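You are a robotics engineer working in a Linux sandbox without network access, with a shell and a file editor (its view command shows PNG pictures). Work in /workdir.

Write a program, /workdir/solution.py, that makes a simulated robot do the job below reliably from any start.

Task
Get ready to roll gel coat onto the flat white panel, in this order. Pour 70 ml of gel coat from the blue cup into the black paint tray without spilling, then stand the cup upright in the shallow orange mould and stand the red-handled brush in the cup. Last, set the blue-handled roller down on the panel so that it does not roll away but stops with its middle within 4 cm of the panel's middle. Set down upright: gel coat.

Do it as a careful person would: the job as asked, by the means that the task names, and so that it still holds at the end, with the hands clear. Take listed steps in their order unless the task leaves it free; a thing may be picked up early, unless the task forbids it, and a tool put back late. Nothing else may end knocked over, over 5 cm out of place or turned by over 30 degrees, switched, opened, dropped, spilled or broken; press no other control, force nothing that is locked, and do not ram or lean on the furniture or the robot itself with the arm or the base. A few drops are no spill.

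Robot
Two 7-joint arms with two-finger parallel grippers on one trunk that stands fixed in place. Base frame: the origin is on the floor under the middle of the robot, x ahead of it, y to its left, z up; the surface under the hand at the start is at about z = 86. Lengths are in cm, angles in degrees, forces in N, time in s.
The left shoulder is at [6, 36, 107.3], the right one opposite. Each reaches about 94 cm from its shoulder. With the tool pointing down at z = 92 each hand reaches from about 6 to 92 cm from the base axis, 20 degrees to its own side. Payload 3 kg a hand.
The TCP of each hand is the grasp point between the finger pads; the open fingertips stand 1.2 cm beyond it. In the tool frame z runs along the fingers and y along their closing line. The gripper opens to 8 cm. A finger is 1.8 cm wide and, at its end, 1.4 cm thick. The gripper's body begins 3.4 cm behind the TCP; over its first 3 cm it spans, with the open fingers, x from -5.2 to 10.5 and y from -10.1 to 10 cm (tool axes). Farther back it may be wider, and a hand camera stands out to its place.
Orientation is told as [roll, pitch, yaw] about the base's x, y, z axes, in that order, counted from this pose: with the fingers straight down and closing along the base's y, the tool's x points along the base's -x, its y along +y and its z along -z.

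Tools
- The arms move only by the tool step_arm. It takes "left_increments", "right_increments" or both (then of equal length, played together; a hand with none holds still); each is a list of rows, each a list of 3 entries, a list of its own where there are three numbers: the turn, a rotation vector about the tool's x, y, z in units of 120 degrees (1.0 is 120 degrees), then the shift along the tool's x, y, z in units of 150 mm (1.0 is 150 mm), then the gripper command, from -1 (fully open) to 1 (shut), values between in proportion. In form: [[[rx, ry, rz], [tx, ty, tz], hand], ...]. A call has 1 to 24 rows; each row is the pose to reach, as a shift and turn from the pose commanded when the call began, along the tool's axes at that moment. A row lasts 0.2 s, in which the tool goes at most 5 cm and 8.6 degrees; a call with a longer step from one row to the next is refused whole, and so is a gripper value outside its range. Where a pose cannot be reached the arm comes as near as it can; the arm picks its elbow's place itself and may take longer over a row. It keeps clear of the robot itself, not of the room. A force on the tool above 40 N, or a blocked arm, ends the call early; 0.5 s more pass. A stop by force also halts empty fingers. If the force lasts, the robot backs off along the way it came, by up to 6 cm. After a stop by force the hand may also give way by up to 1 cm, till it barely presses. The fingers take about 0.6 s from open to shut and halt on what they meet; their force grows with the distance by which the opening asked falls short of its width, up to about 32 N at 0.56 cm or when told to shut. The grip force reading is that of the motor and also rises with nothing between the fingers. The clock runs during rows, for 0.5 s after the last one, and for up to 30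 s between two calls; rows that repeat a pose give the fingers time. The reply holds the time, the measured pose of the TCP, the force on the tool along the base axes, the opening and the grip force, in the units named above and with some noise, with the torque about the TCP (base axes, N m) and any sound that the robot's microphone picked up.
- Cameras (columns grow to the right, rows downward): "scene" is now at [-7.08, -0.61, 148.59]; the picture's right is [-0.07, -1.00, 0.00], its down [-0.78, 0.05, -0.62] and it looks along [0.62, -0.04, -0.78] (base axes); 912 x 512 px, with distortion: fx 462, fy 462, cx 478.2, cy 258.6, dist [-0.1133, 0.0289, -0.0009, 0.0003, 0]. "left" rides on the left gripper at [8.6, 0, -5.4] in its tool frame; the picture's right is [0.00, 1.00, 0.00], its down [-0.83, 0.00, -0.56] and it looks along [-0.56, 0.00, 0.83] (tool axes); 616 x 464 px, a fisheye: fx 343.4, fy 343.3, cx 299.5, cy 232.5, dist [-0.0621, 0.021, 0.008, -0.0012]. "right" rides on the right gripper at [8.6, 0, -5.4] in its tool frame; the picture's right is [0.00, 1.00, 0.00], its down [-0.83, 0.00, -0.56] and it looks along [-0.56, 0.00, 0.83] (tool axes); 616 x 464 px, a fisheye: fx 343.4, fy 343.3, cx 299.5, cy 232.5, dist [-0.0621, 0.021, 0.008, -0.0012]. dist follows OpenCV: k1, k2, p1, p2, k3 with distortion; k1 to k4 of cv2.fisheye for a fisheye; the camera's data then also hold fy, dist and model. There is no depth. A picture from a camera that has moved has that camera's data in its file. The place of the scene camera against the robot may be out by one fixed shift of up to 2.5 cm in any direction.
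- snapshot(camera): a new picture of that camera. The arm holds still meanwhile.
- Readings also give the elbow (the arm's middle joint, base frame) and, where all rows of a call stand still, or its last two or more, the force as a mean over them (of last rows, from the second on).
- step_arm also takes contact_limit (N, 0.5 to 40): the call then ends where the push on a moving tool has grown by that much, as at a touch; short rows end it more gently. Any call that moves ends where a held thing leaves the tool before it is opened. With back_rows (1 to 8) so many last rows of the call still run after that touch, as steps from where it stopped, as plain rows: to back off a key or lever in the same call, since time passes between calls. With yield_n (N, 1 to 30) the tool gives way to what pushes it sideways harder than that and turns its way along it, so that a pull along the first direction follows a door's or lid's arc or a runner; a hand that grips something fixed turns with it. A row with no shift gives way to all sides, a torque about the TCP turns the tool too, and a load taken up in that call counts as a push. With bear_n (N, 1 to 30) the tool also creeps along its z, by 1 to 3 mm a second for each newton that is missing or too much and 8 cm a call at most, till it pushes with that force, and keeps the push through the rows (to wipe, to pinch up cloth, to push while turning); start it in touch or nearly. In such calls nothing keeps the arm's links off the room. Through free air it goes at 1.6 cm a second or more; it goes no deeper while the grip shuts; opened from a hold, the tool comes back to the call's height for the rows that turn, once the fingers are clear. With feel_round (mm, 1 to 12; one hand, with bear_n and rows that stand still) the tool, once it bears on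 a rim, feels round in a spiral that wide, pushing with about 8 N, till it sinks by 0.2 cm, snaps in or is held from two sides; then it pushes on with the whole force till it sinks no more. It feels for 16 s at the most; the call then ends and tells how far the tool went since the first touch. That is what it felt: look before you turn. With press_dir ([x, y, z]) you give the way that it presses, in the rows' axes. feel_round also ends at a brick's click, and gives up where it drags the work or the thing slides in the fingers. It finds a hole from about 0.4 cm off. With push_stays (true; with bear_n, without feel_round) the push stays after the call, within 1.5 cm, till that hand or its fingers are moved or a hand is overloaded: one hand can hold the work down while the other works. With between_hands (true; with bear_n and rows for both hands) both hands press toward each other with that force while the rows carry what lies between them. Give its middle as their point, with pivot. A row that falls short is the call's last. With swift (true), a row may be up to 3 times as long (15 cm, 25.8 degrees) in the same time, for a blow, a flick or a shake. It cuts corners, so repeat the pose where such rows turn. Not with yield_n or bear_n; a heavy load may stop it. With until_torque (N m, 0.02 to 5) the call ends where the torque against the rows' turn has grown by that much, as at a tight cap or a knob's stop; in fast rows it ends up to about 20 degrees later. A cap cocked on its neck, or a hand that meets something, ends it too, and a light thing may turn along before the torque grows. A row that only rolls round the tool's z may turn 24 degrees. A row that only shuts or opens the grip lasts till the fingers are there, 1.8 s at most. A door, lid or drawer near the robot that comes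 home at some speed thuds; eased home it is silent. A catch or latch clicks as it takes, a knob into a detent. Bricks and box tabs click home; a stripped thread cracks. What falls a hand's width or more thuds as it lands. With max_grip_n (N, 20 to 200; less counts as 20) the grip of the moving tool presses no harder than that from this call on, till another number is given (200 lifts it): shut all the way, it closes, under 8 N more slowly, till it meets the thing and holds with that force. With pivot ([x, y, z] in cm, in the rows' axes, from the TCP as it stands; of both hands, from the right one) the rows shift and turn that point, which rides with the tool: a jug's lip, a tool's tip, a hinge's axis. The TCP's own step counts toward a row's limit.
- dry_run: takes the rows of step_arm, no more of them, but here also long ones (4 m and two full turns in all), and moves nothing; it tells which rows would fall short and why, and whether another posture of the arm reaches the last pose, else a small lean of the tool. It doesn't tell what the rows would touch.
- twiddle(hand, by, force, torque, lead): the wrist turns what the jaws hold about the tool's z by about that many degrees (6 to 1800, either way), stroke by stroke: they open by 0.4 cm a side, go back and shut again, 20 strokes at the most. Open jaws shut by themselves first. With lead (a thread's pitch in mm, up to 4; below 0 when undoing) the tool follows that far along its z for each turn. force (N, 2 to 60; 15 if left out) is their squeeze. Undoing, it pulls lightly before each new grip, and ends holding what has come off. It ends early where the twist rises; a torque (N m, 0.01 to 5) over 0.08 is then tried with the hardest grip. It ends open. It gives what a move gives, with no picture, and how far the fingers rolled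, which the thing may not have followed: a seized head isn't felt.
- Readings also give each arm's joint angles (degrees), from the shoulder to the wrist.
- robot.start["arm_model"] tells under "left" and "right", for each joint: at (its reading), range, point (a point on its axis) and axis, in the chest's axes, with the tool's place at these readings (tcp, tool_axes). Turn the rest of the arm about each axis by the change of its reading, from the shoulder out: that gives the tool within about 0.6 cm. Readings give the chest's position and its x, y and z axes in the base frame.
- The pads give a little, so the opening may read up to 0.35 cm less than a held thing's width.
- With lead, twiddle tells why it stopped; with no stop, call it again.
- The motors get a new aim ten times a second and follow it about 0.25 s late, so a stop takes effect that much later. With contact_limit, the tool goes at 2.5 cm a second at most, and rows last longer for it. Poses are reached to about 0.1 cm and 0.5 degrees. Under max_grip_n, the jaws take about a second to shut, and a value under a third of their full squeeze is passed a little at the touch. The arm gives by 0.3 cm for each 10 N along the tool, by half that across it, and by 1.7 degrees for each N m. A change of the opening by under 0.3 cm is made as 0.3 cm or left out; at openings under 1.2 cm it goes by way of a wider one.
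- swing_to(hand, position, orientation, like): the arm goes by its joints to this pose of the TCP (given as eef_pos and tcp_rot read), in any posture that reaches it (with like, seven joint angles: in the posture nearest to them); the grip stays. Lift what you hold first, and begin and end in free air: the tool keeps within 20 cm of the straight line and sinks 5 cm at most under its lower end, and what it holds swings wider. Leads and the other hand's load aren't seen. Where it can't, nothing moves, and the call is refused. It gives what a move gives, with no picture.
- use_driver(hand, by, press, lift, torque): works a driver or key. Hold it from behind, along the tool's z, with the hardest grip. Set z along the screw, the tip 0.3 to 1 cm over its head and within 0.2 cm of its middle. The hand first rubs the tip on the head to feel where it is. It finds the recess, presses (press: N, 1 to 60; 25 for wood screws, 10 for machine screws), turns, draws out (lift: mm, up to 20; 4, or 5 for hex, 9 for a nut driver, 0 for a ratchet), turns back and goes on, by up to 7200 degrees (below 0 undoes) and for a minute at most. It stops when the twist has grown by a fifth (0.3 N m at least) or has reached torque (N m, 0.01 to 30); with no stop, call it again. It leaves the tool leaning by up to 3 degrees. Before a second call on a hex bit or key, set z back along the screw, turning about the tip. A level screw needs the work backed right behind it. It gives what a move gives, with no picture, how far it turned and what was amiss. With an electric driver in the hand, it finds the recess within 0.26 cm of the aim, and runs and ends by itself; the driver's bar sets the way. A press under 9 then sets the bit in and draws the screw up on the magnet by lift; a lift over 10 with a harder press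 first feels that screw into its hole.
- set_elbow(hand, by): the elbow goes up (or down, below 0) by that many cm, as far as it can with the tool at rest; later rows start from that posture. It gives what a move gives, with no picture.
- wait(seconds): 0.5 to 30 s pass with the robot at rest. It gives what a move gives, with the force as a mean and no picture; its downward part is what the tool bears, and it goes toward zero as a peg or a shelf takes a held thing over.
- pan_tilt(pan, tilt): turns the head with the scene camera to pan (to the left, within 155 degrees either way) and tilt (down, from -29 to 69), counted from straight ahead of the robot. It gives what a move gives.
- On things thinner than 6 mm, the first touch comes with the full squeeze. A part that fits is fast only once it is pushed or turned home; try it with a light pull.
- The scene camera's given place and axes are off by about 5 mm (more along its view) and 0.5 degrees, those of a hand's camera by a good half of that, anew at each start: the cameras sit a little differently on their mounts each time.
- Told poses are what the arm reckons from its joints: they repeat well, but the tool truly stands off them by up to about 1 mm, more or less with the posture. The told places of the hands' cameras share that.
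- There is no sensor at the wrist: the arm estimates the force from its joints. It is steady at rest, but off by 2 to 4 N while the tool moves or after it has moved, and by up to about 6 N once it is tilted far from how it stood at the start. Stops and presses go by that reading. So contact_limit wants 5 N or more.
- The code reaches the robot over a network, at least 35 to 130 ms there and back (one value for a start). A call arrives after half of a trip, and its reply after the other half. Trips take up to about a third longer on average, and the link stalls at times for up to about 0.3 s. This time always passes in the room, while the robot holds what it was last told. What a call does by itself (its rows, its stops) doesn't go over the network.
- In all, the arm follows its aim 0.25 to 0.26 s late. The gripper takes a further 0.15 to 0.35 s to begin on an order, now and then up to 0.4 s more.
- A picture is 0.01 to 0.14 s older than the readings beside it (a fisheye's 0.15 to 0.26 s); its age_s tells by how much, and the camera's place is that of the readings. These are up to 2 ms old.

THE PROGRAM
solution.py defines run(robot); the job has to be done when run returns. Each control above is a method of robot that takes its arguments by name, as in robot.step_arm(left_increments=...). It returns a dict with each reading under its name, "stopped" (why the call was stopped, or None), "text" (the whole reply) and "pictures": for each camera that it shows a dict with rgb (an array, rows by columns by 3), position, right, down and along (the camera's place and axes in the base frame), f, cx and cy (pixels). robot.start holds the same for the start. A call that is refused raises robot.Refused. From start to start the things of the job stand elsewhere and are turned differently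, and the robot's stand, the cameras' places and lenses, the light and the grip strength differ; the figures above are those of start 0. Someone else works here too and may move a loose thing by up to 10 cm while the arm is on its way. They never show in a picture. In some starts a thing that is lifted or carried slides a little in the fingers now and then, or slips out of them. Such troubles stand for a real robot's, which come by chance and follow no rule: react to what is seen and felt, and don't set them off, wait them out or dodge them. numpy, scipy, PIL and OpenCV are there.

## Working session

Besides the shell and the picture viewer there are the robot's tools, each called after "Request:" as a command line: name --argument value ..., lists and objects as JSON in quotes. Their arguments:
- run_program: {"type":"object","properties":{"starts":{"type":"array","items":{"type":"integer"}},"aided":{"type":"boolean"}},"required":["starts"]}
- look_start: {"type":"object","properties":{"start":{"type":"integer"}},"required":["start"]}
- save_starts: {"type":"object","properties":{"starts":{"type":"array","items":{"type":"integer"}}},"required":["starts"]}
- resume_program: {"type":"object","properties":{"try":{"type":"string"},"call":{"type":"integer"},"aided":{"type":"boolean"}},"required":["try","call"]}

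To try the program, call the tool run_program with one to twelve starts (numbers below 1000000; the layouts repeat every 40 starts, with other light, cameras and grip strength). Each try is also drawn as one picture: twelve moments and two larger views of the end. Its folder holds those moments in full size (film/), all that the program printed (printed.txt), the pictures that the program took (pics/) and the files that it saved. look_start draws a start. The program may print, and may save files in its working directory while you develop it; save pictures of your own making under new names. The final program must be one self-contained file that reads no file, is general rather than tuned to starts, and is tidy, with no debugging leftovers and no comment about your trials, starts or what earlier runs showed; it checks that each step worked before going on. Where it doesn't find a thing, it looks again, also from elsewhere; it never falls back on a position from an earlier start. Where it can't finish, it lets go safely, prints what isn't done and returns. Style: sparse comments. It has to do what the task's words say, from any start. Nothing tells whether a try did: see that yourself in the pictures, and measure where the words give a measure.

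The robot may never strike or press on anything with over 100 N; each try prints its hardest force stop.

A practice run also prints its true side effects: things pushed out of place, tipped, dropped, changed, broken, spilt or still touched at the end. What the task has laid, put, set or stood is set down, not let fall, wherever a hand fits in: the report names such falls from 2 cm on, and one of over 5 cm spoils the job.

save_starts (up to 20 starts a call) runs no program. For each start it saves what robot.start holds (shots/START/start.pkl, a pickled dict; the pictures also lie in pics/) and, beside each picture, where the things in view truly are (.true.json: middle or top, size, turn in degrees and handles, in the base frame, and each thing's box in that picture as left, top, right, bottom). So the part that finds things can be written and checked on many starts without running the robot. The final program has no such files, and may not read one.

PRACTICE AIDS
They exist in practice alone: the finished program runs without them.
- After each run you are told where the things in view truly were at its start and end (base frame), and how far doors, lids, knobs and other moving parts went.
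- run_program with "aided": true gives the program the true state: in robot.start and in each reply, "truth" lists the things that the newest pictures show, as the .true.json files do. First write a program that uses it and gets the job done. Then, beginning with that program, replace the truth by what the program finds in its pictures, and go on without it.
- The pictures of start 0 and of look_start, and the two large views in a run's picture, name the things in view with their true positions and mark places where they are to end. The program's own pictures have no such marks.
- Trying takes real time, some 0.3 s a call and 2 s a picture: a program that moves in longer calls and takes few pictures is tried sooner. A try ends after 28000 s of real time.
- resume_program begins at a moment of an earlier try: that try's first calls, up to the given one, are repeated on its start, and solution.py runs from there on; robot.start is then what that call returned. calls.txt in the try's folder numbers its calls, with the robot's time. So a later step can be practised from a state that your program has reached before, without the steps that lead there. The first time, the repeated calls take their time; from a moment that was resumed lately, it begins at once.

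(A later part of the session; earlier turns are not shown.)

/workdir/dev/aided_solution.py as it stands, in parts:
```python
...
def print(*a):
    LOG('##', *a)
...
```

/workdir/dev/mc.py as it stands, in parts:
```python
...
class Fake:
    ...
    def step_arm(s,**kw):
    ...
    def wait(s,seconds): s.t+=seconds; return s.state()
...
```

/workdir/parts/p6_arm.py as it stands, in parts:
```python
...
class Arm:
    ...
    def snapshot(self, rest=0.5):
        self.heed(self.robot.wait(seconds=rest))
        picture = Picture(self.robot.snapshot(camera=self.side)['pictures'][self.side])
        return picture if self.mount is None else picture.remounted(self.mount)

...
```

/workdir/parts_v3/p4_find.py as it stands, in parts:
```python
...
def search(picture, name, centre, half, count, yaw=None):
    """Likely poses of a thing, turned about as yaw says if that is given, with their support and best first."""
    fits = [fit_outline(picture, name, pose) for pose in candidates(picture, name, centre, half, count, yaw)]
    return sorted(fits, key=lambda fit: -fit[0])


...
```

```bash
cd /workdir; grep -H "left the tool" runs/*/log.txt | cut -c6-230 | sed -E 's/log.txt://; s/\[[-0-9 ]+\] F/F/; s/\(.*//' ; echo; sed -n '/#4[89]\]/,/#5[9]\]/p' runs/027_start42/log.txt | cut -c1-230; grep -E "gauge|follow cup|spot cup" runs/027_start42/log.txt | cut -c1-250
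```

```text
011_start18/right 6 193.1 [ 45.3 -39.8  93.2] [ 5.1 15.   9.8] [-85.2 -71.5  77.6 156.4  89.   81.7 108.8] [ 0.4  2.8 -1.2] 0.0 stopped in row 6 
011_start18/## roller lifted False stopped in row 6 
012_start0/[ 424.3 #268]    step_arm l 11 play<move<pick<take_cup [ 50.64  16.92 100.39] F [ 2.1 -0.6 -0.5] w 5.26 stopped in row 7 
012_start0/[ 424.3 #268] !! pick Trouble stopped in row 7 
012_start0/[ 424.3 #268] !! pour Trouble stopped in row 7 
013_start0/[ 316.8 #172]    step_arm l 4 play<move<stand_brush [ 34.05  36.2  100.5 ] F [ 1.2  1.4 -1.4] w 0.0 stopped in row 4 
013_start0/[ 316.8 #172] !! stand_brush Trouble stopped in row 4 
013_start0/[ 377.6 #208]    step_arm l 4 play<move<stand_brush [ 34.51  36.69 101.71] F [1.6 0.6 0. ] w 0.0 stopped in row 4 
013_start0/[ 377.6 #208] !! stand_brush Trouble stopped in row 4 
013_start0/[ 588.3 #334]    step_arm r 22 play<go<lay_roller [ 57.08 -44.82 106.95] F [ 0.4 -0.4 -0.6] w 1.32 stopped in row 4 
013_start0/[ 588.3 #334] !! go Trouble stopped in row 4 
013_start0/[ 588.3 #334] !! lay_roller Trouble stopped in row 4 
014_start4/[ 254.8 #166]    step_arm r 22 play<go<stand_brush [ 36.75  12.95 114.51] F [-1.1 -0.6  2.3] w 0.0 stopped in row 20 
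014_start4/[ 254.8 #166] !! go Trouble stopped in row 20 
014_start4/[ 254.8 #166] !! stand_brush Trouble stopped in row 20 
014_start7/[ 405.4 #233]    step_arm r 22 play<go<carry<lay_roller [ 45.59 -38.33 102.93] F [-0.1  0.  -0.9] w 1.33 stopped in row 4 
014_start7/[ 405.4 #233] !! go Trouble stopped in row 4 
014_start7/[ 405.4 #233] !! lay_roller Trouble stopped in row 4 
014_start7/[ 473.5 #271]    step_arm r 8 play<move<pick<pick_handle [ 45.51 -37.44  92.69] F [-2.5 -1.5 -0.6] w 0.0 stopped in row 6 
014_start7/[ 473.5 #271] !! pick Trouble stopped in row 6 
014_start7/[ 473.5 #271] !! lay_roller Trouble stopped in row 6 
015_start11/[ 306.8 #202]    step_arm r 8 play<move<pick<pick_handle [ 37.41 -50.5   92.47] F [-0.2  2.1 -0.2] w 0.0 stopped in row 6 
015_start11/[ 306.8 #202] !! pick Trouble stopped in row 6 
015_start11/[ 306.8 #202] !! lay_roller Trouble stopped in row 6 
015_start9/[  60.9 #47]    step_arm l 11 play<move<pick<take_cup [ 45.95   9.25 101.73] F [-2.5  1.8 -0.2] w 1.36 stopped in row 8 
015_start9/[  60.9 #47] !! pick Trouble stopped in row 8 
015_start9/[  60.9 #47] !! pour Trouble stopped in row 8 
017_start44/[ 100.9 #67]    step_arm r 11 play<move<pick<take_cup [45.02 21.61 98.95] F [ 3.4  2.1 -2.3] w 2.52 stopped in row 5 
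017_start44/[ 100.9 #67] !! pick Trouble stopped in row 5 
017_start44/[ 100.9 #67] !! pour Trouble stopped in row 5 
018_start56/[  66.9 #48]    step_arm l 10 play<move<pick<take_cup [53.35 20.15 99.91] F [-0.2  1.   0.5] w 5.92 stopped in row 6 
018_start56/[  66.9 #48] !! pick Trouble stopped in row 6 
018_start56/[  66.9 #48] !! pour Trouble stopped in row 6 
020_start17/[  61.3 #47]    step_arm l 11 play<move<pick<take_cup [69.59  1.03 99.52] F [1.  2.1 1.3] w 0.0 stopped in row 6 
020_start17/[  61.3 #47] !! pick Trouble stopped in row 6 
020_start17/[  61.3 #47] !! pour Trouble stopped in row 6 
020_start17/[ 296.2 #180]    step_arm l 7 play<move<pick<pick_handle [34.37  9.01 94.15] F [0.2 1.2 1.3] w 0.0 stopped in row 7 
020_start17/[ 296.2 #180] !! pick Trouble stopped in row 7 
020_start17/[ 296.2 #180] !! stand_brush Trouble stopped in row 7 
020_start17/[ 445.8 #271]    step_arm l 7 play<move<pick<pick_handle [34.57  8.18 94.46] F [2.2 0.3 0.2] w 0.0 stopped in row 7 
020_start17/[ 445.8 #271] !! pick Trouble stopped in row 7 
020_start17/[ 445.8 #271] !! stand_brush Trouble stopped in row 7 
022_start20/[  69.8 #47]    step_arm l 11 play<move<pick<take_cup [ 44.04  18.31 101.33] F [ 1.4  1.4 -2.1] w 1.84 stopped in row 8 
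022_start20/[  69.8 #47] !! pick Trouble stopped in row 8 
022_start20/[  69.8 #47] !! pour Trouble stopped in row 8 
022_start20/[ 416.2 #244]    step_arm r 7 play<move<pick<pick_handle [ 55.02 -41.    93.51] F [ 0.1  1.1 -1.5] w 0.0 stopped in row 6 
022_start20/[ 416.2 #244] !! pick Trouble stopped in row 6 
022_start20/[ 416.2 #244] !! lay_roller Trouble stopped in row 6 
022_start24/[ 233.3 #144]    step_arm l 8 play<move<pick<pick_handle [27.28 28.7  93.38] F [ 0.1 -1.6 -0.8] w 0.0 stopped in row 7 
022_start24/[ 233.3 #144] !! pick Trouble stopped in row 7 
022_start24/[ 233.3 #144] !! stand_brush Trouble stopped in row 7 
027_start42/[  78.4 #58]    step_arm l 14 play<go<over_tray<pour [ 32.9   20.69 104.64] F [-0.2 -2.1  1.5] w 0.0 stopped in row 1 
027_start42/[ 160.8 #113]    step_arm l 14 play<go<over_tray<pour [ 40.1   13.58 104.75] F [-0.8 -3.   1. ] w 4.86 stopped in row 7 
027_start42/[ 383.2 #232]    step_arm l 12 play<move<read_level<pour [ 45.82  -7.08 104.8 ] F [ 0.7 -1.1  1.1] w 6.45 stopped in row 12 
027_start42/[ 385.3 #234]    step_arm l 1 play<move<rise<put_back [ 45.8   -7.05 105.06] F [ 0.2 -0.4  1.6] w 0.09 stopped in row 1 
027_start42/[ 385.3 #234] !! put_back Trouble stopped in row 1 
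033_start122/[ 402.2 #246]    step_arm r 5 play<move<pick<pick_handle [ 53.57 -46.08  92.04] F [-0.5  1.2 -1.8] w 0.0 stopped in row 5 

[  64.4 #48] snap 9 left take_cup-pick
[  64.4 #48] search cup [(1.0, 32.7, 20.8, 0.0), (0.0, 28.8, 27.4, 0.0), (0.0, 39.5, 12.4, 0.0)] (0.1s)
[  64.4 #48] follow cup True [32.69 20.84 86.    0.  ] {'centre': [32.7, 20.8, 91.0], 'yaw': 79.0, 'tilt': 0} (0.1s)
[  65.5 #49]    step_arm l 1 play<move<pick<take_cup [35.72 17.26 94.57] [ 42  -2  -6 139  -8  77  -9] F [-0.6 -2.8 -0.1] w 8.01 
[  68.1 #50]    step_arm l 10 play<move<pick<take_cup [32.82 20.81 94.59] [ 41  -9  -7 147 -10  76 -10] F [-0.7 -1.9  0.8] w 8.01 
[  69.2 #52] snap 10 left take_cup-pick
[  69.2 #52] search cup [(0.55, 32.6, 20.9, 0.0), (0.0, 32.3, 30.4, 0.0), (0.0, 23.1, 22.0, 0.0)] (0.0s)
[  69.2 #52] follow cup True [32.65 20.91 86.    0.  ] {'centre': [32.7, 20.8, 91.0], 'yaw': 79.0, 'tilt': 0} (0.1s)
[  71.7 #53]    step_arm l 6 play<set_jaws<pick<take_cup [32.82 20.78 94.6 ] [ 41  -9  -6 147 -10  76  -9] F [-0.9 -2.1  1. ] w 7.08 
[  74.5 #54]    step_arm l 11 play<move<pick<take_cup [ 32.89  20.72 104.65] [ 45 -18  -9 140 -10  93 -10] F [ 0.4 -2.3  0.2] w 7.26 
[  74.5 #54] pick ===== True (0.6s)
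[  76.6 #56] snap 11 left take_cup-gauge
[  76.6 #56] gauge ml 127.9 sure False 38 axis [-0.12 -0.2   0.97] tilt 13.8 guess 0.5 slid False rim [ 32.57  20.8  106.59] {'centre': [31.0, 19.6, 91.0], 'yaw': 78.0, 'tilt': 0} (0.9s)
[  78.4 #58]    step_arm l 14 play<go<over_tray<pour [ 32.9   20.69 104.64] [ 45 -18  -9 140 -10  93 -10] F [-0.2 -2.1  1.5] w 0.0 stopped in row 1 (left hand): the held thing left the tool; the commanded pose is now the measured 
[  78.4 #58] !! go Trouble the cup slipped out
[  78.4 #58] !! pour Trouble the cup slipped out
[  80.8 #60]    step_arm l 1 play<move<rise<put_back [ 32.91  20.68 105.96] [ 44 -19  -9 139 -10  95 -11] F [-0.5 -1.4  0.6] w 0.0 
[  83.2 #61]    step_arm l 6 play<set_jaws<put_back [ 32.9   20.69 105.97] [ 44 -19  -9 138 -10  95 -10] F [-0.4 -1.4  0.7] w 8.01 
[  83.2 #61] put_back ===== None (0.0s)
[  87.0 #63]    step_arm l 15 play<go<retreat<park [ 55.94  37.45 118.68] [ 22   3 -22  96  -6 102 -19] F [ 1.  -3.1  2. ] w 8.01 
[  88.6 #64]    swing_to l 0 straighten<go<retreat<park [ 55.95  37.46 118.67] [  5   3  -4  96  -6 102 -18] F [ 0.1 -1.7  1.3] w 8.01 
[  92.0 #65]    step_arm l 14 play<go<retreat<park [ 32.07  67.99 125.91] [-24 -28 -20 117  -9  89 -12] F [ 0.5 -0.7 -0.1] w 8.01 
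[  93.6 #66]    swing_to l 0 straighten<go<retreat<park [ 32.04  68.01 125.86] [-50 -26   0 117   0  88 -21] F [ 0.4 -1.1  0.7] w 8.01 
[  93.6 #66] go left k 0 cost 0.00 best 0.00 n 1 / 1 tool [-150.3   -0.2    0. ] (0.2s)
[  97.1 #68]    step_arm r 6 play<set_jaws<put_back [ 32.05 -67.93 125.97] [-50 -26  -1 117   0  88 -20] F [-1.3  0.1  1.5] w 8.01 
[  97.1 #68] put_back ===== None (0.0s)
[ 100.8 #70]    step_arm l 14 play<go<view<locate [ 54.68  51.39 121.69] [-29  -2  16  98  -9  94 -43] F [-1.2 -2.4  0.9] w 8.01 
[ 104.8 #71]    step_arm l 13 play<go<view<locate [ 65.18  22.53 117.95] [ -8  19  36  81 -34  98 -56] F [ 0.5 -1.8  0.1] w 8.01 
[ 107.4 #72]    swing_to l 0 straighten<go<view<locate [ 65.15  22.49 117.92] [ 21  16   0  82 -24  95 -62] F [ 0.  -2.5  1.3] w 8.01 
[ 107.4 #72] go left k 53 cost 0.58 best 0.58 n 110 / 133 tool [96.6 26.9  0. ] (0.1s)
[ 108.5 #74] snap 12 left locate-view
[ 108.5 #74] search mould [(0.91, 64.6, 27.5, 176.6), (0.52, 69.3, 27.2, 176.7), (0.42, 67.4, 24.3, 87.0)] (0.1s)
[ 108.5 #74] spot mould [ 64.56  27.46  86.   176.64] {'centre': [64.5, 27.4, 87.3], 'yaw': 177.0, 'tilt': 0} (0.2s)
[ 112.0 #76]    step_arm l 11 play<go<view<locate [ 39.64  -8.4  121.59] [ 42   2  21  96 -27  89 -73] F [ 0.7 -2.2 -2.1] w 8.01 
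[ 113.4 #77]    swing_to l 0 straighten<go<view<locate [ 39.61  -8.4  121.6 ] [ 42   2  21  96 -27  89 -73] F [-0.3 -1.4  0.6] w 8.01 
[ 114.9 #78]    swing_to l 0 straighten<go<view<locate [ 39.62  -8.4  121.59] [ 42   2  21  96 -27  89 -73] F [-0.2 -1.5  0.7] w 8.01 
[ 116.3 #79]    swing_to l 0 straighten<go<view<locate [ 39.62  -8.39 121.59] [ 42   2  21  96 -27  89 -73] F [-0.1 -1.5  0.5] w 8.01 
[ 117.8 #80]    swing_to l 0 straighten<go<view<locate [ 39.62  -8.39 121.6 ] [ 42   2  21  96 -27  89 -73] F [ 0.  -1.3  0.5] w 8.01 
[ 117.8 #80] go left k 46 cost 0.73 best 0.55 n 112 / 133 tool [42.3 27.3 -0. ] (0.1s)
[ 119.2 #81]    swing_to l 0 straighten<view<locate<pour [ 39.62  -8.4  121.6 ] [ 42   2  21  96 -27  89 -73] F [-0.1 -1.4  0.7] w 8.01 
[ 120.7 #82]    swing_to l 0 straighten<view<locate<pour [ 39.62  -8.4  121.6 ] [ 42   2  21  96 -27  89 -73] F [-0.2 -1.4  0.6] w 8.01 
[ 122.2 #83]    swing_to l 0 straighten<view<locate<pour [ 39.62  -8.4  121.6 ] [ 42   2  21  96 -27  89 -73] F [ 0.  -1.3  0.5] w 8.01 
[ 123.6 #84]    swing_to l 0 straighten<view<locate<pour [ 39.62  -8.39 121.6 ] [ 42   2  21  96 -27  89 -73] F [ 0.  -1.5  0.5] w 8.01 
[ 124.7 #86] snap 13 left locate-view
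[ 124.7 #86] search tray [(0.99, 43.5, -5.1, -1.5), (0.6, 56.2, -5.4, -1.5), (0.52, 38.5, -5.0, -1.3)] (0.1s)
[ 124.7 #86] spot tray [43.45 -5.09 86.   -1.45] {'centre': [43.1, -5.5, 89.2], 'yaw': -1.0, 'tilt': 0} (0.1s)
[ 126.5 #87]    swing_to l 0 straighten<go<view<locate [ 39.62  -8.4  121.6 ] [ 42   2  21  96 -27  89 -73] F [-0.1 -1.4  0.6] w 8.01 
[ 128.0 #88]    swing_to l 0 straighten<go<view<locate [ 39.62  -8.4  121.6 ] [ 42   2  21  96 -27  89 -73] F [ 0.1 -1.3  0.5] w 8.01 
[ 129.4 #89]    swing_to l 0 straighten<go<view<locate [ 39.62  -8.39 121.6 ] [ 42   2  21  96 -27  89 -73] F [ 0.1 -1.4  0.4] w 8.01 
[ 130.8 #90]    swing_to l 0 straighten<go<view<locate [ 39.62  -8.39 121.6 ] [ 42   2  21  96 -27  89 -73] F [ 0.  -1.5  0.4] w 8.01 
[ 133.1 #92]    step_arm l 7 play<go<view<locate [ 31.33  16.03 118.27] [ 35 -35  13 135 -16  94 -58] F [ 0.1 -2.4  0. ] w 8.01 
[ 133.1 #92] go left k 53 cost 0.88 best 0.86 n 130 / 133 tool [75.5 26.9  0.1] (0.1s)
[ 134.2 #94] snap 14 left locate-view
[ 134.2 #94] search cup [(1.0, 31.0, 19.6, 0.0), (0.0, 31.0, 10.1, 0.0), (0.0, 40.6, 19.7, 0.0)] (0.0s)
[ 134.2 #94] spot cup [30.96 19.64 86.    0.  ] {'centre': [31.0, 19.6, 91.0], 'yaw': 78.0, 'tilt': 0} (0.0s)
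[ 136.5 #95]    step_arm l 6 play<set_jaws<pick<take_cup [ 31.34  16.02 118.27] [ 35 -35  13 135 -16  94 -58] F [ 0.2 -3.4 -0.1] w 8.01 
[ 139.3 #97]    step_arm l 10 play<go<pick<take_cup [ 45.58   5.31 111.9 ] [ 31   7  15 102 -18  99 -31] F [ 1.1 -1.5  1. ] w 8.01 
[ 141.9 #98]    step_arm l 10 play<go<pick<take_cup [33.2  15.11 98.54] [ 30  -8  14 140 -10  82 -16] F [ 0.1 -2.7  1.1] w 8.01 
[ 141.9 #98] go left k 15 cost 2.53 best 2.52 n 20 / 28 tool [116.8  35.1   0. ] (0.1s)
[ 143.1 #100] snap 15 left take_cup-pick
[ 143.1 #100] search cup [(1.0, 31.1, 19.6, 0.0), (0.0, 41.1, 19.0, 0.0), (0.0, 26.6, 10.8, 0.0)] (0.0s)
[ 143.1 #100] follow cup True [31.06 19.63 86.    0.  ] {'centre': [31.0, 19.6, 91.0], 'yaw': 78.0, 'tilt': 0} (0.0s)
[ 144.3 #101]    step_arm l 2 play<move<pick<take_cup [33.4  15.06 94.6 ] [ 29  -4  14 141 -11  76 -14] F [ 0.  -2.5  0.9] w 8.01 
[ 145.4 #103] snap 16 left take_cup-pick
[ 145.4 #103] search cup [(1.0, 31.1, 19.7, 0.0), (0.02, 29.4, 26.7, 0.0), (0.0, 35.8, 10.2, 0.0)] (0.0s)
[ 145.4 #103] follow cup True [31.06 19.67 86.    0.  ] {'centre': [31.0, 19.6, 91.0], 'yaw': 78.0, 'tilt': 0} (0.0s)
[ 146.4 #104]    step_arm l 1 play<move<pick<take_cup [33.23 15.46 94.61] [ 29  -4  14 142 -11  76 -14] F [ 0.5 -2.3  1.1] w 8.01 
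[ 149.0 #105]    step_arm l 10 play<move<pick<take_cup [31.08 19.52 94.56] [ 28 -12  13 150 -11  74 -17] F [ 0.5 -2.2  1.4] w 8.01 
[ 150.1 #107] snap 17 left take_cup-pick
[ 150.1 #107] search cup [(0.53, 31.0, 19.7, 0.0), (0.0, 32.3, 29.3, 0.0), (0.0, 21.9, 22.9, 0.0)] (0.1s)
[ 150.1 #107] follow cup True [31.01 19.72 86.    0.  ] {'centre': [31.0, 19.6, 91.0], 'yaw': 78.0, 'tilt': 0} (0.1s)
[ 152.6 #108]    step_arm l 6 play<set_jaws<pick<take_cup [31.09 19.51 94.56] [ 28 -12  13 150 -11  74 -17] F [ 0.7 -2.2  1.6] w 7.26 
[ 155.4 #109]    step_arm l 11 play<move<pick<take_cup [ 31.14  19.46 104.64] [ 29 -21  12 143  -9  90 -21] F [-0.5 -2.3 -0.3] w 7.26 
[ 155.4 #109] pick ===== True (0.4s)
[ 157.5 #111] snap 18 left take_cup-gauge
[ 157.5 #111] gauge ml 134.9 sure True 161 axis [-0.   -0.01  1.  ] tilt 0.6 guess 0.5 slid True rim [ 31.01  19.64 106.24] {'centre': [31.0, 19.6, 101.1], 'yaw': 78.0, 'tilt': 1} (0.9s)
[ 160.8 #113]    step_arm l 14 play<go<over_tray<pour [ 40.1   13.58 104.75] [ 27  -2  13 123 -13  92 -20] F [-0.8 -3.   1. ] w 4.86 stopped in row 7 (left hand): the held thing left the tool; the commanded pose is now the measure
[ 160.8 #113] !! go Trouble the cup slipped out
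[ 160.8 #113] !! pour Trouble the cup slipped out
[ 163.3 #115]    step_arm l 1 play<move<rise<put_back [ 40.11  13.62 106.01] [ 27  -3  13 122 -13  93 -21] F [ 0.6 -1.7  0.6] w 0.11 
[ 166.1 #116]    step_arm l 6 play<set_jaws<put_back [ 40.1   13.61 106.02] [ 27  -3  13 122 -13  93 -21] F [ 0.5 -1.9  0.5] w 7.94 
[ 166.1 #116] put_back ===== None (0.0s)
[ 170.5 #118]    step_arm l 14 play<go<retreat<park [ 55.7   41.62 119.63] [  4   1  -7  97  -7 100 -23] F [ 0.2 -2.3  2.4] w 7.94 
[ 174.5 #119]    step_arm l 13 play<go<retreat<park [ 31.91  68.   125.89] [-20 -28 -23 117 -10  90 -10] F [-0.6 -0.3  1.2] w 7.94 
[ 177.0 #120]    swing_to l 0 straighten<go<retreat<park [ 31.94  68.01 125.89] [-50 -26  -1 117   0  88 -21] F [ 0.  -2.4  0.8] w 7.94 
[ 177.0 #120] go left k 0 cost 0.00 best 0.00 n 1 / 1 tool [-149.7   -0.2    0.3] (0.2s)
[ 180.5 #122]    step_arm r 6 play<set_jaws<put_back [ 32.05 -67.94 125.97] [-50 -26  -1 117   0  88 -20] F [-2.7  1.7 -0.9] w 8.01 
[ 180.5 #122] put_back ===== None (0.0s)
[ 183.8 #124]    step_arm l 12 play<go<view<locate [ 53.72  52.4  121.74] [-31  -5  14 101  -6  92 -39] F [-0.4 -0.3  1.5] w 7.94 
[ 186.6 #125]    step_arm l 11 play<go<view<locate [ 65.    26.19 118.45] [-13  18  34  81 -24  98 -48] F [-1.3 -1.   1.4] w 7.94 
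[ 188.5 #126]    swing_to l 0 straighten<go<view<locate [ 64.95  26.18 118.44] [ 15  15   0  81 -16  96 -53] F [-1.1 -1.9  1.2] w 7.94 
< truncated lines 150-305 >
... 456.3 #283] search cup [(0.05, 53.6, 40.9, 0.0), (0.04, 62.9, 41.3, 0.0), (0.0, 27.2, 20.2, 0.0)] (0.1s)
[ 456.3 #283] spot cup None {'centre': [33.8, -6.0, 89.7], 'yaw': -65.0, 'tilt': 85} (0.1s)
[ 460.2 #285]    step_arm l 13 play<go<view<locate [ 46.48   2.79 125.26] [ 30  15   9  69   4 122  14] F [ 1.  -2.   1.9] w 7.99 
[ 460.2 #285] go left k 95 cost 0.76 best 0.60 n 122 / 133 tool [154.2  27.2   0. ] (0.1s)
[ 461.3 #287] snap 49 left locate-view
[ 461.3 #287] search cup [(0.46, 36.3, 3.3, 0.0), (0.33, 31.7, -9.9, 0.0), (0.32, 35.9, -9.9, 0.0)] (0.1s)
[ 461.3 #287] spot cup None {'centre': [33.8, -6.0, 89.7], 'yaw': -65.0, 'tilt': 85} (0.1s)
[ 464.7 #289]    step_arm l 12 play<go<retreat<park [ 55.23  44.93 125.68] [  3  -2 -13  91  -1 103  -5] F [-1.2 -1.8  0.9] w 7.99 
[ 467.8 #290]    step_arm l 12 play<go<retreat<park [ 32.1   68.   126.03] [-14 -30 -27 116 -13  90  -8] F [ 1.4 -1.2  0.4] w 7.99 
[ 469.6 #291]    swing_to l 0 straighten<go<retreat<park [ 32.1   67.96 126.05] [-50 -25   0 117   0  89 -21] F [ 0.2 -0.8  0.8] w 7.99 
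[ 469.6 #291] go left k 0 cost 0.00 best 0.00 n 1 / 1 tool [-150.2    0.1   -0.2] (0.1s)
[ 472.7 #293]    step_arm r 11 play<go<view<calibrate [ 54.06 -49.78 121.  ] [-33  -8  15 105   3  88   9] F [-1.7 -1.  -0.1] w 8.01 
[ 476.1 #294]    step_arm r 10 play<go<view<calibrate [ 40.08 -29.97 117.39] [-21 -36  22 134  16  90  18] F [ 0.  -0.1 -0.1] w 8.01 
[ 478.5 #295]    swing_to r 0 straighten<go<view<calibrate [ 40.05 -30.   117.37] [  7 -33   0 134   5  88  30] F [-1.8 -1.5  1.3] w 8.01 
[ 478.5 #295] go right k 100 cost 0.93 best 0.88 n 127 / 133 tool [156.6   9.8  -0.1] (0.1s)
[ 479.7 #297] snap 50 right calibrate-view
[ 483.6 #299]    step_arm r 14 play<go<view<calibrate [ 55.32 -27.74 115.42] [ 10 -10   0 117  -1  75 -29] F [-1.7  0.6 -0.7] w 8.01 
[ 487.0 #300]    step_arm r 14 play<go<view<calibrate [ 42.41 -30.35 113.43] [ 14 -35  -6 142   2  72 -93] F [-0.4 -0.5 -1.1] w 8.01 
[ 487.0 #300] go right k 50 cost 1.94 best 1.67 n 126 / 133 tool [-79.3  -4.9   0.2] (0.1s)
[ 488.1 #302] snap 51 right calibrate-view
[ 490.7 #304]    step_arm r 8 play<go<view<calibrate [ 53.98 -21.99 110.75] [ 18  -7   3 121 -15  71 -68] F [-2.1 -0.2 -0.3] w 8.01 
[ 493.1 #305]    step_arm r 8 play<go<view<calibrate [ 43.11 -19.81 107.43] [ 24 -12  12 132 -25  84 -45] F [-1.3 -0.8  0. ] w 8.01 
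[ 493.1 #305] go right k 54 cost 1.66 best 1.55 n 121 / 133 tool [-92.6  34.9  -0.1] (0.1s)
[ 494.2 #307] snap 52 right calibrate-view
[ 494.2 #307] camera_mount [ 0.11 -0.    0.59  0.09 -0.18 -0.06] (0.8s)
[ 497.4 #309]    step_arm r 6 play<go<view<locate [ 43.13 -20.13 125.29] [ 22 -16  10 108 -17 106 -48] F [-2.1  0.2 -0.1] w 8.01 
[ 497.4 #309] go right k 60 cost 0.63 best 0.62 n 133 / 133 tool [-102.9   26.8   -0.2] (0.1s)
[ 498.5 #311] snap 53 right locate-view
[ 498.5 #311] search cup [(0.56, 34.9, -15.3, 0.0), (0.4, 31.6, -15.2, 0.0), (0.37, 36.1, -7.3, 0.0)] (0.1s)
[ 498.5 #311] spot cup None {'centre': [33.8, -6.0, 89.7], 'yaw': -65.0, 'tilt': 85} (0.1s)
[ 501.8 #313]    step_arm r 11 play<go<view<locate [ 55.96 -34.75 125.36] [  8   8  -2  79  -9 118 -21] F [-2.1 -0.8 -0.2] w 8.01 
[ 504.8 #314]    step_arm r 11 play<go<view<locate [ 46.05 -52.92 125.29] [ -7  -3 -17  93   4 117  13] F [-2.5  0.   1.5] w 8.01 
[ 504.8 #314] go right k 95 cost 0.71 best 0.54 n 133 / 133 tool [143.6  27.    0.3] (0.1s)
[ 505.9 #316] snap 54 right locate-view
[ 505.9 #316] search cup [(0.24, 50.3, -41.5, 0.0), (0.23, 49.3, -44.8, 0.0), (0.21, 55.6, -42.6, 0.0)] (0.1s)
[ 505.9 #316] spot cup None {'centre': [33.8, -6.0, 89.7], 'yaw': -65.0, 'tilt': 85} (0.1s)
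[ 509.3 #318]    step_arm r 12 play<go<retreat<park [ 31.99 -68.03 125.94] [-18 -29 -24 117 -11  90 -10] F [-1.9 -0.2 -1. ] w 8.01 
[ 511.1 #319]    swing_to r 0 straighten<go<retreat<park [ 31.98 -68.03 125.97] [-50 -26   0 117   0  88 -21] F [-1.7 -0.8 -1.4] w 8.01 
[ 511.1 #319] go right k 0 cost 0.00 best 0.00 n 1 / 1 tool [149.9  -0.2  -0.3] (0.1s)
[ 514.9 #321]    step_arm l 15 play<go<view<locate [ 52.03  55.65 125.82] [-32  -7  12  98  -8  94 -61] F [-1.  -0.6  1.2] w 7.99 
[ 519.1 #322]    step_arm l 14 play<go<view<locate [ 64.61  33.71 125.71] [-18   3  28  90 -21  85 -95] F [-0.5 -1.4 -0.1] w 7.99 
[ 521.5 #323]    swing_to l 0 straighten<go<view<locate [ 64.58  33.73 125.71] [ -1   3  10  90 -20  85 -95] F [ 0.3 -1.3 -0.1] w 7.99 
[ 521.5 #323] go left k 38 cost 1.44 best 0.67 n 100 / 133 tool [74.1 20.  -0.2] (0.1s)
[ 522.6 #325] snap 55 left locate-view
[ 522.6 #325] search cup [(0.06, 65.2, 42.2, 0.0), (0.06, 58.5, 42.0, 0.0), (0.0, 83.0, 44.2, 0.0)] (0.1s)
[ 522.6 #325] spot cup None {'centre': [33.8, -6.0, 89.7], 'yaw': -65.0, 'tilt': 85} (0.1s)
[ 525.5 #327]    step_arm l 9 play<go<view<locate [ 61.67   1.39 125.31] [ 22  19  24  71 -35  92 -89] F [ 0.1 -0.4  0.9] w 7.99 
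[ 527.1 #328]    swing_to l 0 straighten<go<view<locate [ 61.63   1.38 125.3 ] [ 42  17  -2  72 -26  89 -93] F [-0.3 -1.3  0.9] w 7.99 
[ 527.1 #328] go left k 39 cost 1.80 best 1.80 n 79 / 133 tool [47.6 26.8 -0.2] (0.1s)
[ 528.3 #330] snap 56 left locate-view
[ 528.3 #330] search cup [(0.0, 50.2, -4.2, 0.0), (0.0, 50.2, -10.2, 0.0), (0.0, 50.6, 1.8, 0.0)] (0.1s)
[ 528.3 #330] spot cup None {'centre': [33.8, -6.0, 89.7], 'yaw': -65.0, 'tilt': 85} (0.1s)
[ 531.7 #332]    step_arm l 12 play<go<retreat<park [ 58.75  28.31 125.62] [ 28  -1 -12  93 -18  95 -71] F [-0.1 -1.8  1.5] w 7.99 
[ 534.8 #333]    step_arm l 12 play<go<retreat<park [ 53.46  60.52 125.74] [  5   0 -31  90  -5  95 -42] F [ 1.  -1.6  1. ] w 7.99 
[ 536.6 #334]    swing_to l 0 straighten<go<retreat<park [ 53.46  60.48 125.74] [  5   0 -31  90  -5  95 -42] F [ 0.8 -1.7  0.4] w 7.99 
[ 538.3 #335]    swing_to l 0 straighten<go<retreat<park [ 53.46  60.48 125.74] [  5   0 -31  90  -5  95 -42] F [ 0.8 -1.7  0.4] w 7.99 
[ 540.0 #336]    swing_to l 0 straighten<go<retreat<park [ 53.46  60.48 125.74] [  5   0 -31  90  -5  95 -42] F [ 0.9 -1.6  0.5] w 7.99 
[ 541.7 #337]    swing_to l 0 straighten<go<retreat<park [ 53.46  60.48 125.74] [  5   0 -31  90  -5  95 -42] F [ 0.8 -1.6  0.3] w 7.99 
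[ 544.7 #338]    step_arm l 12 play<go<retreat<park [ 32.03  68.02 125.83] [-10 -31 -30 117 -15  91  -6] F [ 1.7 -1.7  1.6] w 7.99 
[ 546.1 #339]    swing_to l 0 straighten<go<retreat<park [ 32.06  68.04 125.83] [-28 -27 -17 117  -8  89 -14] F [-0.4 -0.6  0.2] w 7.99 
[ 547.6 #340]    swing_to l 0 straighten<go<retreat<park [ 32.12  68.04 125.79] [-49 -25  -1 117  -1  88 -20] F [ 0.3 -1.3  0.6] w 7.99 
[ 547.6 #340] go left k 0 cost 0.00 best 0.00 n 1 / 1 tool [-150.     0.1    0. ] (0.3s)
[ 551.0 #342]    step_arm r 13 play<go<view<locate [ 53.87 -53.   125.7 ] [-31  -4  14  95  -6  96 -45] F [-1.3 -0.2 -0.3] w 8.01 
[ 554.4 #343]    step_arm r 13 play<go<view<locate [ 65.13 -23.55 125.69] [ -9  18  36  70 -28 104 -64] F [-0.6  0.4 -0.3] w 8.01 
[ 556.3 #344]    swing_to r 0 straighten<go<view<locate [ 65.15 -23.51 125.69] [ 18  16   0  71 -19 101 -70] F [-0.9  0.1 -0.9] w 8.01 
[ 556.3 #344] go right k 52 cost 1.20 best 0.70 n 95 / 133 tool [-94.2  20.   -0.3] (0.1s)
[ 557.4 #346] snap 57 right locate-view
[ 557.4 #346] search cup [(0.37, 53.9, -39.9, 0.0), (0.21, 58.3, -42.2, 0.0), (0.0, 50.6, -13.4, 0.0)] (0.1s)
[ 557.4 #346] spot cup None {'centre': [33.8, -6.0, 89.7], 'yaw': -65.0, 'tilt': 85} (0.1s)
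[ 559.9 #348]    step_arm r 7 play<go<view<locate [ 65.88 -49.03 125.69] [  2  23 -11  60 -13 109 -59] F [-0.3  1.3 -1. ] w 8.01 
[ 559.9 #348] go right k 59 cost 1.96 best 1.59 n 92 / 133 tool [-133.3   20.     0. ] (0.0s)
[ 561.0 #350] snap 58 right locate-view
[ 561.0 #350] search cup [(0.23, 57.9, -46.6, 0.0), (0.18, 53.6, -42.2, 0.0), (0.08, 50.7, -46.0, 0.0)] (0.1s)
[ 561.0 #350] spot cup None {'centre': [33.8, -6.0, 89.7], 'yaw': -65.0, 'tilt': 85} (0.1s)
[ 561.0 #350] !! pour Lost the cup was not found
[ 564.7 #352]    step_arm l 6 play<set_jaws<put_back [ 32.02  68.06 125.83] [-49 -25  -2 117  -1  88 -20] F [ 0.2 -1.8  1.9] w 7.99 
[ 564.7 #352] put_back ===== None (0.0s)
[ 568.1 #354]    step_arm r 6 play<set_jaws<put_back [ 65.87 -49.05 125.69] [  2  23 -11  60 -13 109 -59] F [-0.3  0.5 -0.9] w 8.01 
[ 568.1 #354] put_back ===== None (0.0s)
[ 570.9 #356]    step_arm r 10 play<go<retreat<park [ 49.66 -62.79 125.89] [ -7  -3 -21  92  -7  98 -37] F [-2.   0.1  0.6] w 8.01 
[ 572.4 #357]    swing_to r 0 straighten<go<retreat<park [ 49.69 -62.78 125.85] [-25  -2  -4  92  -6  98 -37] F [-2.3  0.   0.2] w 8.01 
[ 575.1 #358]    step_arm r 10 play<go<retreat<park [ 31.96 -67.93 125.96] [-39 -26  -9 117  -4  89 -17] F [-0.7 -1.1 -0.9] w 8.01 
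[ 575.1 #358] go right k 0 cost 0.00 best 0.00 n 1 / 1 tool [150.1  -0.1  -0.1] (0.1s)
[  53.3 #39] spot cup [32.64 20.79 86.    0.  ] {'centre': [32.7, 20.8, 91.0], 'yaw': 79.0, 'tilt': 0} (0.1s)
[  61.8 #45] follow cup True [32.7  20.82 86.    0.  ] {'centre': [32.7, 20.8, 91.0], 'yaw': 79.0, 'tilt': 0} (0.1s)
[  64.4 #48] follow cup True [32.69 20.84 86.    0.  ] {'centre': [32.7, 20.8, 91.0], 'yaw': 79.0, 'tilt': 0} (0.1s)
[  69.2 #52] follow cup True [32.65 20.91 86.    0.  ] {'centre': [32.7, 20.8, 91.0], 'yaw': 79.0, 'tilt': 0} (0.1s)
[  76.6 #56] snap 11 left take_cup-gauge
[  76.6 #56] gauge ml 127.9 sure False 38 axis [-0.12 -0.2   0.97] tilt 13.8 guess 0.5 slid False rim [ 32.57  20.8  106.59] {'centre': [31.0, 19.6, 91.0], 'yaw': 78.0, 'tilt': 0} (0.9s)
[ 134.2 #94] spot cup [30.96 19.64 86.    0.  ] {'centre': [31.0, 19.6, 91.0], 'yaw': 78.0, 'tilt': 0} (0.0s)
[ 143.1 #100] follow cup True [31.06 19.63 86.    0.  ] {'centre': [31.0, 19.6, 91.0], 'yaw': 78.0, 'tilt': 0} (0.0s)
[ 145.4 #103] follow cup True [31.06 19.67 86.    0.  ] {'centre': [31.0, 19.6, 91.0], 'yaw': 78.0, 'tilt': 0} (0.0s)
[ 150.1 #107] follow cup True [31.01 19.72 86.    0.  ] {'centre': [31.0, 19.6, 91.0], 'yaw': 78.0, 'tilt': 0} (0.1s)
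[ 157.5 #111] snap 18 left take_cup-gauge
[ 157.5 #111] gauge ml 134.9 sure True 161 axis [-0.   -0.01  1.  ] tilt 0.6 guess 0.5 slid True rim [ 31.01  19.64 106.24] {'centre': [31.0, 19.6, 101.1], 'yaw': 78.0, 'tilt': 1} (0.9s)
[ 200.8 #137] spot cup [38.62 15.1  86.    0.  ] {'centre': [38.6, 15.2, 91.0], 'yaw': 81.0, 'tilt': 0} (0.1s)
[ 213.4 #144] follow cup True [38.62 15.26 86.    0.  ] {'centre': [38.6, 15.2, 91.0], 'yaw': 81.0, 'tilt': 0} (0.1s)
[ 215.8 #147] follow cup True [38.6  15.25 86.    0.  ] {'centre': [38.6, 15.2, 91.0], 'yaw': 81.0, 'tilt': 0} (0.1s)
[ 220.4 #151] follow cup True [38.53 15.19 86.    0.  ] {'centre': [38.6, 15.2, 91.0], 'yaw': 81.0, 'tilt': 0} (0.0s)
[ 227.9 #155] snap 25 left take_cup-gauge
[ 227.9 #155] gauge ml 133.0 sure True 121 axis [0.01 0.01 1.  ] tilt 0.6 guess 0.1 slid True rim [ 38.48  15.22 104.2 ] {'centre': [38.5, 15.2, 99.0], 'yaw': 84.0, 'tilt': 0} (0.6s)
[ 247.0 #166] snap 27 left read_level-gauge
[ 247.0 #166] gauge ml 133.6 sure True 123 axis [-0.  0.  1.] tilt 0.3 guess 0.2 slid False rim [ 51.34  -6.46 104.33] {'centre': [51.3, -6.6, 99.1], 'yaw': -61.0, 'tilt': 1} (0.8s)
[ 253.2 #170] snap 28 left read_level-gauge
[ 253.2 #170] gauge ml 135.1 sure True 137 axis [0. 0. 1.] tilt 0.2 guess 0.5 slid False rim [ 45.62  -6.75 104.35] {'centre': [45.6, -6.9, 99.2], 'yaw': -16.0, 'tilt': 0} (0.9s)
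[ 258.3 #174] snap 29 left read_level-gauge
[ 258.3 #174] gauge ml 134.2 sure True 114 axis [-0.    0.01  1.  ] tilt 0.3 guess 0.1 slid False rim [ 48.41 -10.   104.28] {'centre': [48.4, -10.1, 99.1], 'yaw': -38.0, 'tilt': 1} (0.9s)
[ 265.6 #178] snap 30 left read_level-gauge
[ 265.6 #178] gauge ml 134.6 sure True 151 axis [-0.  0.  1.] tilt 0.1 guess 0.4 slid False rim [ 55.65 -10.12 104.29] {'centre': [55.6, -10.2, 99.1], 'yaw': -106.0, 'tilt': 0} (0.8s)
[ 274.9 #183] snap 31 left tip-gauge
[ 274.9 #183] gauge ml 135.1 sure False 50 axis [0.19 0.43 0.89] tilt 27.7 guess 42.4 slid False rim [ 51.6   -9.03 103.87] {'centre': [50.5, -11.4, 99.3], 'yaw': -59.0, 'tilt': 21} (0.8s)
[ 303.0 #191] snap 32 left read_level-gauge
[ 303.0 #191] gauge ml 128.8 sure False 23 axis [-0.06 -0.52  0.85] tilt 31.4 guess 0.1 slid False rim [ 51.27  -6.33 104.15] {'centre': [51.6, -3.8, 99.7], 'yaw': -51.0, 'tilt': 31} (0.8s)
[ 309.3 #195] snap 33 left read_level-gauge
[ 309.3 #195] gauge ml 134.5 sure False 61 axis [ 0.32 -0.41  0.85] tilt 31.4 guess 0.1 slid False rim [ 45.59  -6.89 104.17] {'centre': [44.0, -4.9, 99.7], 'yaw': -6.0, 'tilt': 31} (0.9s)
[ 314.4 #199] snap 34 left read_level-gauge
[ 314.4 #199] gauge ml 134.0 sure False 45 axis [ 0.14 -0.51  0.85] tilt 31.7 guess 0.4 slid False rim [ 48.3  -10.05 104.14] {'centre': [47.6, -7.5, 99.7], 'yaw': -29.0, 'tilt': 31} (0.8s)
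[ 323.2 #204] snap 35 left read_level-gauge
[ 323.2 #204] gauge ml 133.8 sure False 63 axis [-0.37 -0.29  0.88] tilt 28.2 guess 0.1 slid False rim [ 55.61 -10.06 104.1 ] {'centre': [57.4, -8.6, 99.5], 'yaw': -97.0, 'tilt': 28} (0.7s)
[ 328.2 #208] snap 36 left read_level-gauge
[ 328.2 #208] gauge ml 133.5 sure False 56 axis [-0.22 -0.42  0.88] tilt 28.2 guess 0.4 slid False rim [ 53.81  -7.67 104.17] {'centre': [54.9, -5.6, 99.6], 'yaw': -74.0, 'tilt': 28} (0.7s)
[ 334.3 #212] snap 37 left read_level-gauge
[ 334.3 #212] gauge ml 134.5 sure True 80 axis [-0.46 -0.12  0.88] tilt 28.6 guess 0.4 slid True rim [ 56.63  -9.12 104.15] {'centre': [58.9, -8.6, 99.6], 'yaw': -121.0, 'tilt': 29} (0.9s)
[ 342.0 #216] snap 38 left read_level-gauge
[ 342.0 #216] gauge ml 133.4 sure False 43 axis [ 0. -0.  1.] tilt 0.3 guess 0.5 slid False rim [ 51.13 -10.26 104.34] {'centre': [51.0, -10.4, 99.2], 'yaw': -56.0, 'tilt': 0} (0.9s)
[ 349.2 #221] snap 39 left tip-gauge
[ 349.2 #221] gauge ml 129.7 sure True 76 axis [0.2  0.7  0.68] tilt 47.0 guess 42.2 slid True rim [ 51.45  -9.15 103.7 ] {'centre': [50.3, -12.9, 100.3], 'yaw': -48.0, 'tilt': 42} (0.8s)
[ 378.7 #230] snap 40 left read_level-gauge
[ 378.7 #230] gauge ml 124.2 sure False 26 axis [-0.04 -0.21  0.98] tilt 12.1 guess 0.3 slid False rim [ 51.11 -10.83 104.42] {'centre': [51.2, -10.0, 99.4], 'yaw': -54.0, 'tilt': 12} (0.9s)
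[ 425.3 #259] spot cup None {'centre': [33.8, -6.0, 89.7], 'yaw': -65.0, 'tilt': 85} (0.1s)
[ 428.7 #263] spot cup None {'centre': [33.8, -6.0, 89.7], 'yaw': -65.0, 'tilt': 85} (0.1s)
[ 456.3 #283] spot cup None {'centre': [33.8, -6.0, 89.7], 'yaw': -65.0, 'tilt': 85} (0.1s)
[ 461.3 #287] spot cup None {'centre': [33.8, -6.0, 89.7], 'yaw': -65.0, 'tilt': 85} (0.1s)
[ 498.5 #311] spot cup None {'centre': [33.8, -6.0, 89.7], 'yaw': -65.0, 'tilt': 85} (0.1s)
[ 505.9 #316] spot cup None {'centre': [33.8, -6.0, 89.7], 'yaw': -65.0, 'tilt': 85} (0.1s)
[ 522.6 #325] spot cup None {'centre': [33.8, -6.0, 89.7], 'yaw': -65.0, 'tilt': 85} (0.1s)
[ 528.3 #330] spot cup None {'centre': [33.8, -6.0, 89.7], 'yaw': -65.0, 'tilt': 85} (0.1s)
[ 557.4 #346] spot cup None {'centre': [33.8, -6.0, 89.7], 'yaw': -65.0, 'tilt': 85} (0.1s)
[ 561.0 #350] spot cup None {'centre': [33.8, -6.0, 89.7], 'yaw': -65.0, 'tilt': 85} (0.1s)
```

```bash
cd /workdir; grep -H "gauge ml" runs/0[12]*/log.txt runs/03*/log.txt | python -c "
import sys,re
for l in sys.stdin:
    m=re.search(r'tilt ([\d.]+) guess ([\d.]+)',l)
    if m and abs(float(m[1])-float(m[2]))>4: print(l[5:230].rstrip())
" | head -30
```

```text
013_start2/log.txt:[ 119.3 #69] gauge ml 139.9 sure False (np.int64(85), np.int64(66)) axis [-0.16 -0.01  0.99] tilt 9.2 guess 0.4 slid False rim [ 52.35  -6.68 103.98] {'centre': [52.4, -6.7, 99.2], 'yaw': 13.0, 'tilt': 1} (
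013_start2/log.txt:[ 128.0 #75] gauge ml 146.6 sure False (np.int64(87), np.int64(45)) axis [-0.17  0.    0.99] tilt 9.6 guess 0.3 slid False rim [ 52.53  -2.63 103.92] {'centre': [52.5, -2.6, 99.1], 'yaw': 13.0, 'tilt': 1} (
014_start7/log.txt:[ 121.6 #75] gauge ml 127.9 sure True (np.int64(126), np.int64(96)) axis [-0.08 -0.16  0.98] tilt 10.3 guess 0.3 slid True rim [ 67.15  -5.1  104.38] {'centre': [67.5, -4.2, 99.3], 'yaw': 90.0, 'tilt': 10}
027_start42/log.txt:[  76.6 #56] gauge ml 127.9 sure False 38 axis [-0.12 -0.2   0.97] tilt 13.8 guess 0.5 slid False rim [ 32.57  20.8  106.59] {'centre': [31.0, 19.6, 91.0], 'yaw': 78.0, 'tilt': 0} (0.9s)
027_start42/log.txt:[ 274.9 #183] gauge ml 135.1 sure False 50 axis [0.19 0.43 0.89] tilt 27.7 guess 42.4 slid False rim [ 51.6   -9.03 103.87] {'centre': [50.5, -11.4, 99.3], 'yaw': -59.0, 'tilt': 21} (0.8s)
027_start42/log.txt:[ 303.0 #191] gauge ml 128.8 sure False 23 axis [-0.06 -0.52  0.85] tilt 31.4 guess 0.1 slid False rim [ 51.27  -6.33 104.15] {'centre': [51.6, -3.8, 99.7], 'yaw': -51.0, 'tilt': 31} (0.8s)
027_start42/log.txt:[ 309.3 #195] gauge ml 134.5 sure False 61 axis [ 0.32 -0.41  0.85] tilt 31.4 guess 0.1 slid False rim [ 45.59  -6.89 104.17] {'centre': [44.0, -4.9, 99.7], 'yaw': -6.0, 'tilt': 31} (0.9s)
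027_start42/log.txt:[ 314.4 #199] gauge ml 134.0 sure False 45 axis [ 0.14 -0.51  0.85] tilt 31.7 guess 0.4 slid False rim [ 48.3  -10.05 104.14] {'centre': [47.6, -7.5, 99.7], 'yaw': -29.0, 'tilt': 31} (0.8s)
027_start42/log.txt:[ 323.2 #204] gauge ml 133.8 sure False 63 axis [-0.37 -0.29  0.88] tilt 28.2 guess 0.1 slid False rim [ 55.61 -10.06 104.1 ] {'centre': [57.4, -8.6, 99.5], 'yaw': -97.0, 'tilt': 28} (0.7s)
027_start42/log.txt:[ 328.2 #208] gauge ml 133.5 sure False 56 axis [-0.22 -0.42  0.88] tilt 28.2 guess 0.4 slid False rim [ 53.81  -7.67 104.17] {'centre': [54.9, -5.6, 99.6], 'yaw': -74.0, 'tilt': 28} (0.7s)
027_start42/log.txt:[ 334.3 #212] gauge ml 134.5 sure True 80 axis [-0.46 -0.12  0.88] tilt 28.6 guess 0.4 slid True rim [ 56.63  -9.12 104.15] {'centre': [58.9, -8.6, 99.6], 'yaw': -121.0, 'tilt': 29} (0.9s)
027_start42/log.txt:[ 349.2 #221] gauge ml 129.7 sure True 76 axis [0.2  0.7  0.68] tilt 47.0 guess 42.2 slid True rim [ 51.45  -9.15 103.7 ] {'centre': [50.3, -12.9, 100.3], 'yaw': -48.0, 'tilt': 42} (0.8s)
027_start42/log.txt:[ 378.7 #230] gauge ml 124.2 sure False 26 axis [-0.04 -0.21  0.98] tilt 12.1 guess 0.3 slid False rim [ 51.11 -10.83 104.42] {'centre': [51.2, -10.0, 99.4], 'yaw': -54.0, 'tilt': 12} (0.9s)
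027_start46/log.txt:[ 137.4 #92] gauge ml 100.3 sure False 61 axis [-0.07  0.03  1.  ] tilt 4.7 guess 0.2 slid False rim [ 36.89 -19.13 104.29] {'centre': [37.2, -19.2, 99.1], 'yaw': 57.0, 'tilt': 1} (0.9s)
027_start46/log.txt:[ 181.1 #113] gauge ml 93.7 sure False 67 axis [-0.08  0.04  1.  ] tilt 5.2 guess 0.1 slid False rim [ 36.81 -19.19 104.34] {'centre': [37.1, -19.3, 99.1], 'yaw': 57.0, 'tilt': 1} (0.8s)
```

```bash
cd /workdir; cp solution.py dev/final_v4.py; rm -rf parts_v4; cp -r parts parts_v4; cmp runs/035_start34/solution.py solution.py && echo same
cat > solution.py <<'E'
import numpy as np
from scipy.spatial.transform import Rotation as Rot
def run(robot):
    s = robot.wait(seconds=0.5)
    for i in range(14):
        R = Rot.from_euler('xyz', s['left_tcp_rot'], degrees=True).as_matrix() @ np.diag([-1., 1, -1])
        d = R.T @ np.array([0.8 * (1 if i % 2 else -1), 0, 0]) / 15
        s = robot.step_arm(left_increments=[[[0, 0, 0], d.tolist(), 1]])
        r = robot.snapshot(camera='left')
        c = [t for t in r['truth'] if t['name'] == 'gel coat cup']
        print(s['clock'], s['left_eef_pos'], s['left_gripper_width'], s['left_gripper_force'], s['stopped'], c and (c[0]['centre'], c[0].get('tilt')))
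E
```

```text
same
```

Request:
resume_program --try "035_start34" --call 55 --aided true

```text
start 34: the program ran to its end; ended at 91 s after 29 calls; force stops 0; side effects: cup is still touched; picture: runs/036_start34/film.png
truly, at the start (base frame, cm): gel coat cup middle [46.2, 7.1, 91.0], turned -29.0 degrees; paint tray middle [47.3, -19.0, 89.2], turned -11.0 degrees; mould top [66.5, 25.0, 86.6], turned -90.0 degrees; laminating brush middle [34.0, 32.4, 86.8], turned -118.0 degrees; resin roller middle [51.2, -58.3, 87.2], turned -27.0 degrees; fibreglass panel middle [77.0, -23.0, 86.6], turned 0.0 degrees; hatch mould middle [66.5, 25.0, 87.3], turned -90.0 degrees; fume fan vanes middle [98.4, -12.1, 112.5], turned to 0.0 degrees (shut 0.0, open 180.0)
truly, at the end (base frame, cm): gel coat cup middle [46.3, 7.2, 101.0], turned -26.0 degrees; paint tray middle [47.3, -19.0, 89.2], turned -11.0 degrees; mould top [66.5, 25.0, 86.6], turned -90.0 degrees; laminating brush middle [34.0, 32.4, 86.8], turned -118.0 degrees; resin roller middle [51.2, -58.3, 87.2], turned -27.0 degrees; fibreglass panel middle [77.0, -23.0, 86.6], turned 0.0 degrees; hatch mould middle [66.5, 25.0, 87.3], turned -90.0 degrees
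truly, parts that move: fume fan vanes turns from 0 (shut) to 180 (open) degrees: 0 at the start, 0 to 0 on the way, 0 at the end; vent cock turns from 0 (shut) to 90 (open) degrees: 0 at the start, 0 to 0 on the way, 0 at the end; vice jaw slides from 0 (shut) to 80 (open) mm: 0 at the start, 0 to 0 on the way, 0 at the end; left carton flap turns from 0 (shut) to 190 (open) degrees: 200.2 at the start, 200.2 to 200.2 on the way, 200.2 at the end; roller drum turns from 0 (shut) to 360 (open) degrees: 0.9 at the start, 0.9 to 0.9 on the way, 0.9 at the end; pump switch turns from 0 (shut) to 90 (open) degrees: 0 at the start, 0 to 0 on the way, 0 at the end; catalyst pump slides from 0 (shut) to 13 (open) mm: -0 at the start, -0 to -0 on the way, -0 at the end
78.5 [45.3, 6.99, 104.57] 7.19 24.8 None ([45.4, 7.1, 101.0], 0)
79.4 [46.11, 7.01, 104.63] 7.19 24.8 None ([46.2, 7.1, 101.1], 0)
80.3 [45.36, 6.92, 104.55] 7.19 24.9 None ([45.4, 7.1, 101.0], 0)
81.4 [46.17, 6.95, 104.56] 7.19 24.7 None ([46.3, 7.1, 101.0], 0)
82.3 [45.34, 6.95, 104.62] 7.19 24.8 None ([45.4, 7.1, 101.0], 0)
83.3 [46.14, 6.98, 104.59] 7.19 25.4 None ([46.2, 7.1, 101.0], 0)
84.2 [45.3, 6.96, 104.58] 7.19 24.7 None ([45.4, 7.1, 101.0], 0)
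85.2 [46.16, 6.96, 104.61] 7.1 23.3 None ([46.4, 7.2, 101.1], 0)
86.2 [45.31, 6.97, 104.59] 7.1 23.0 None ([45.5, 7.2, 101.1], 1)
87.1 [46.12, 6.98, 104.58] 7.1 22.7 None ([46.4, 7.1, 101.1], 0)
88.2 [45.34, 6.94, 104.6] 7.1 23.2 None ([45.6, 7.1, 101.1], 0)
89.1 [46.11, 6.96, 104.58] 7.1 22.7 None ([46.4, 7.2, 101.0], 1)
90.1 [45.32, 6.98, 104.58] 7.1 22.7 None ([45.5, 7.2, 101.1], 1)
91.1 [46.09, 6.99, 104.59] 7.1 22.6 None ([46.3, 7.2, 101.0], 1)
```

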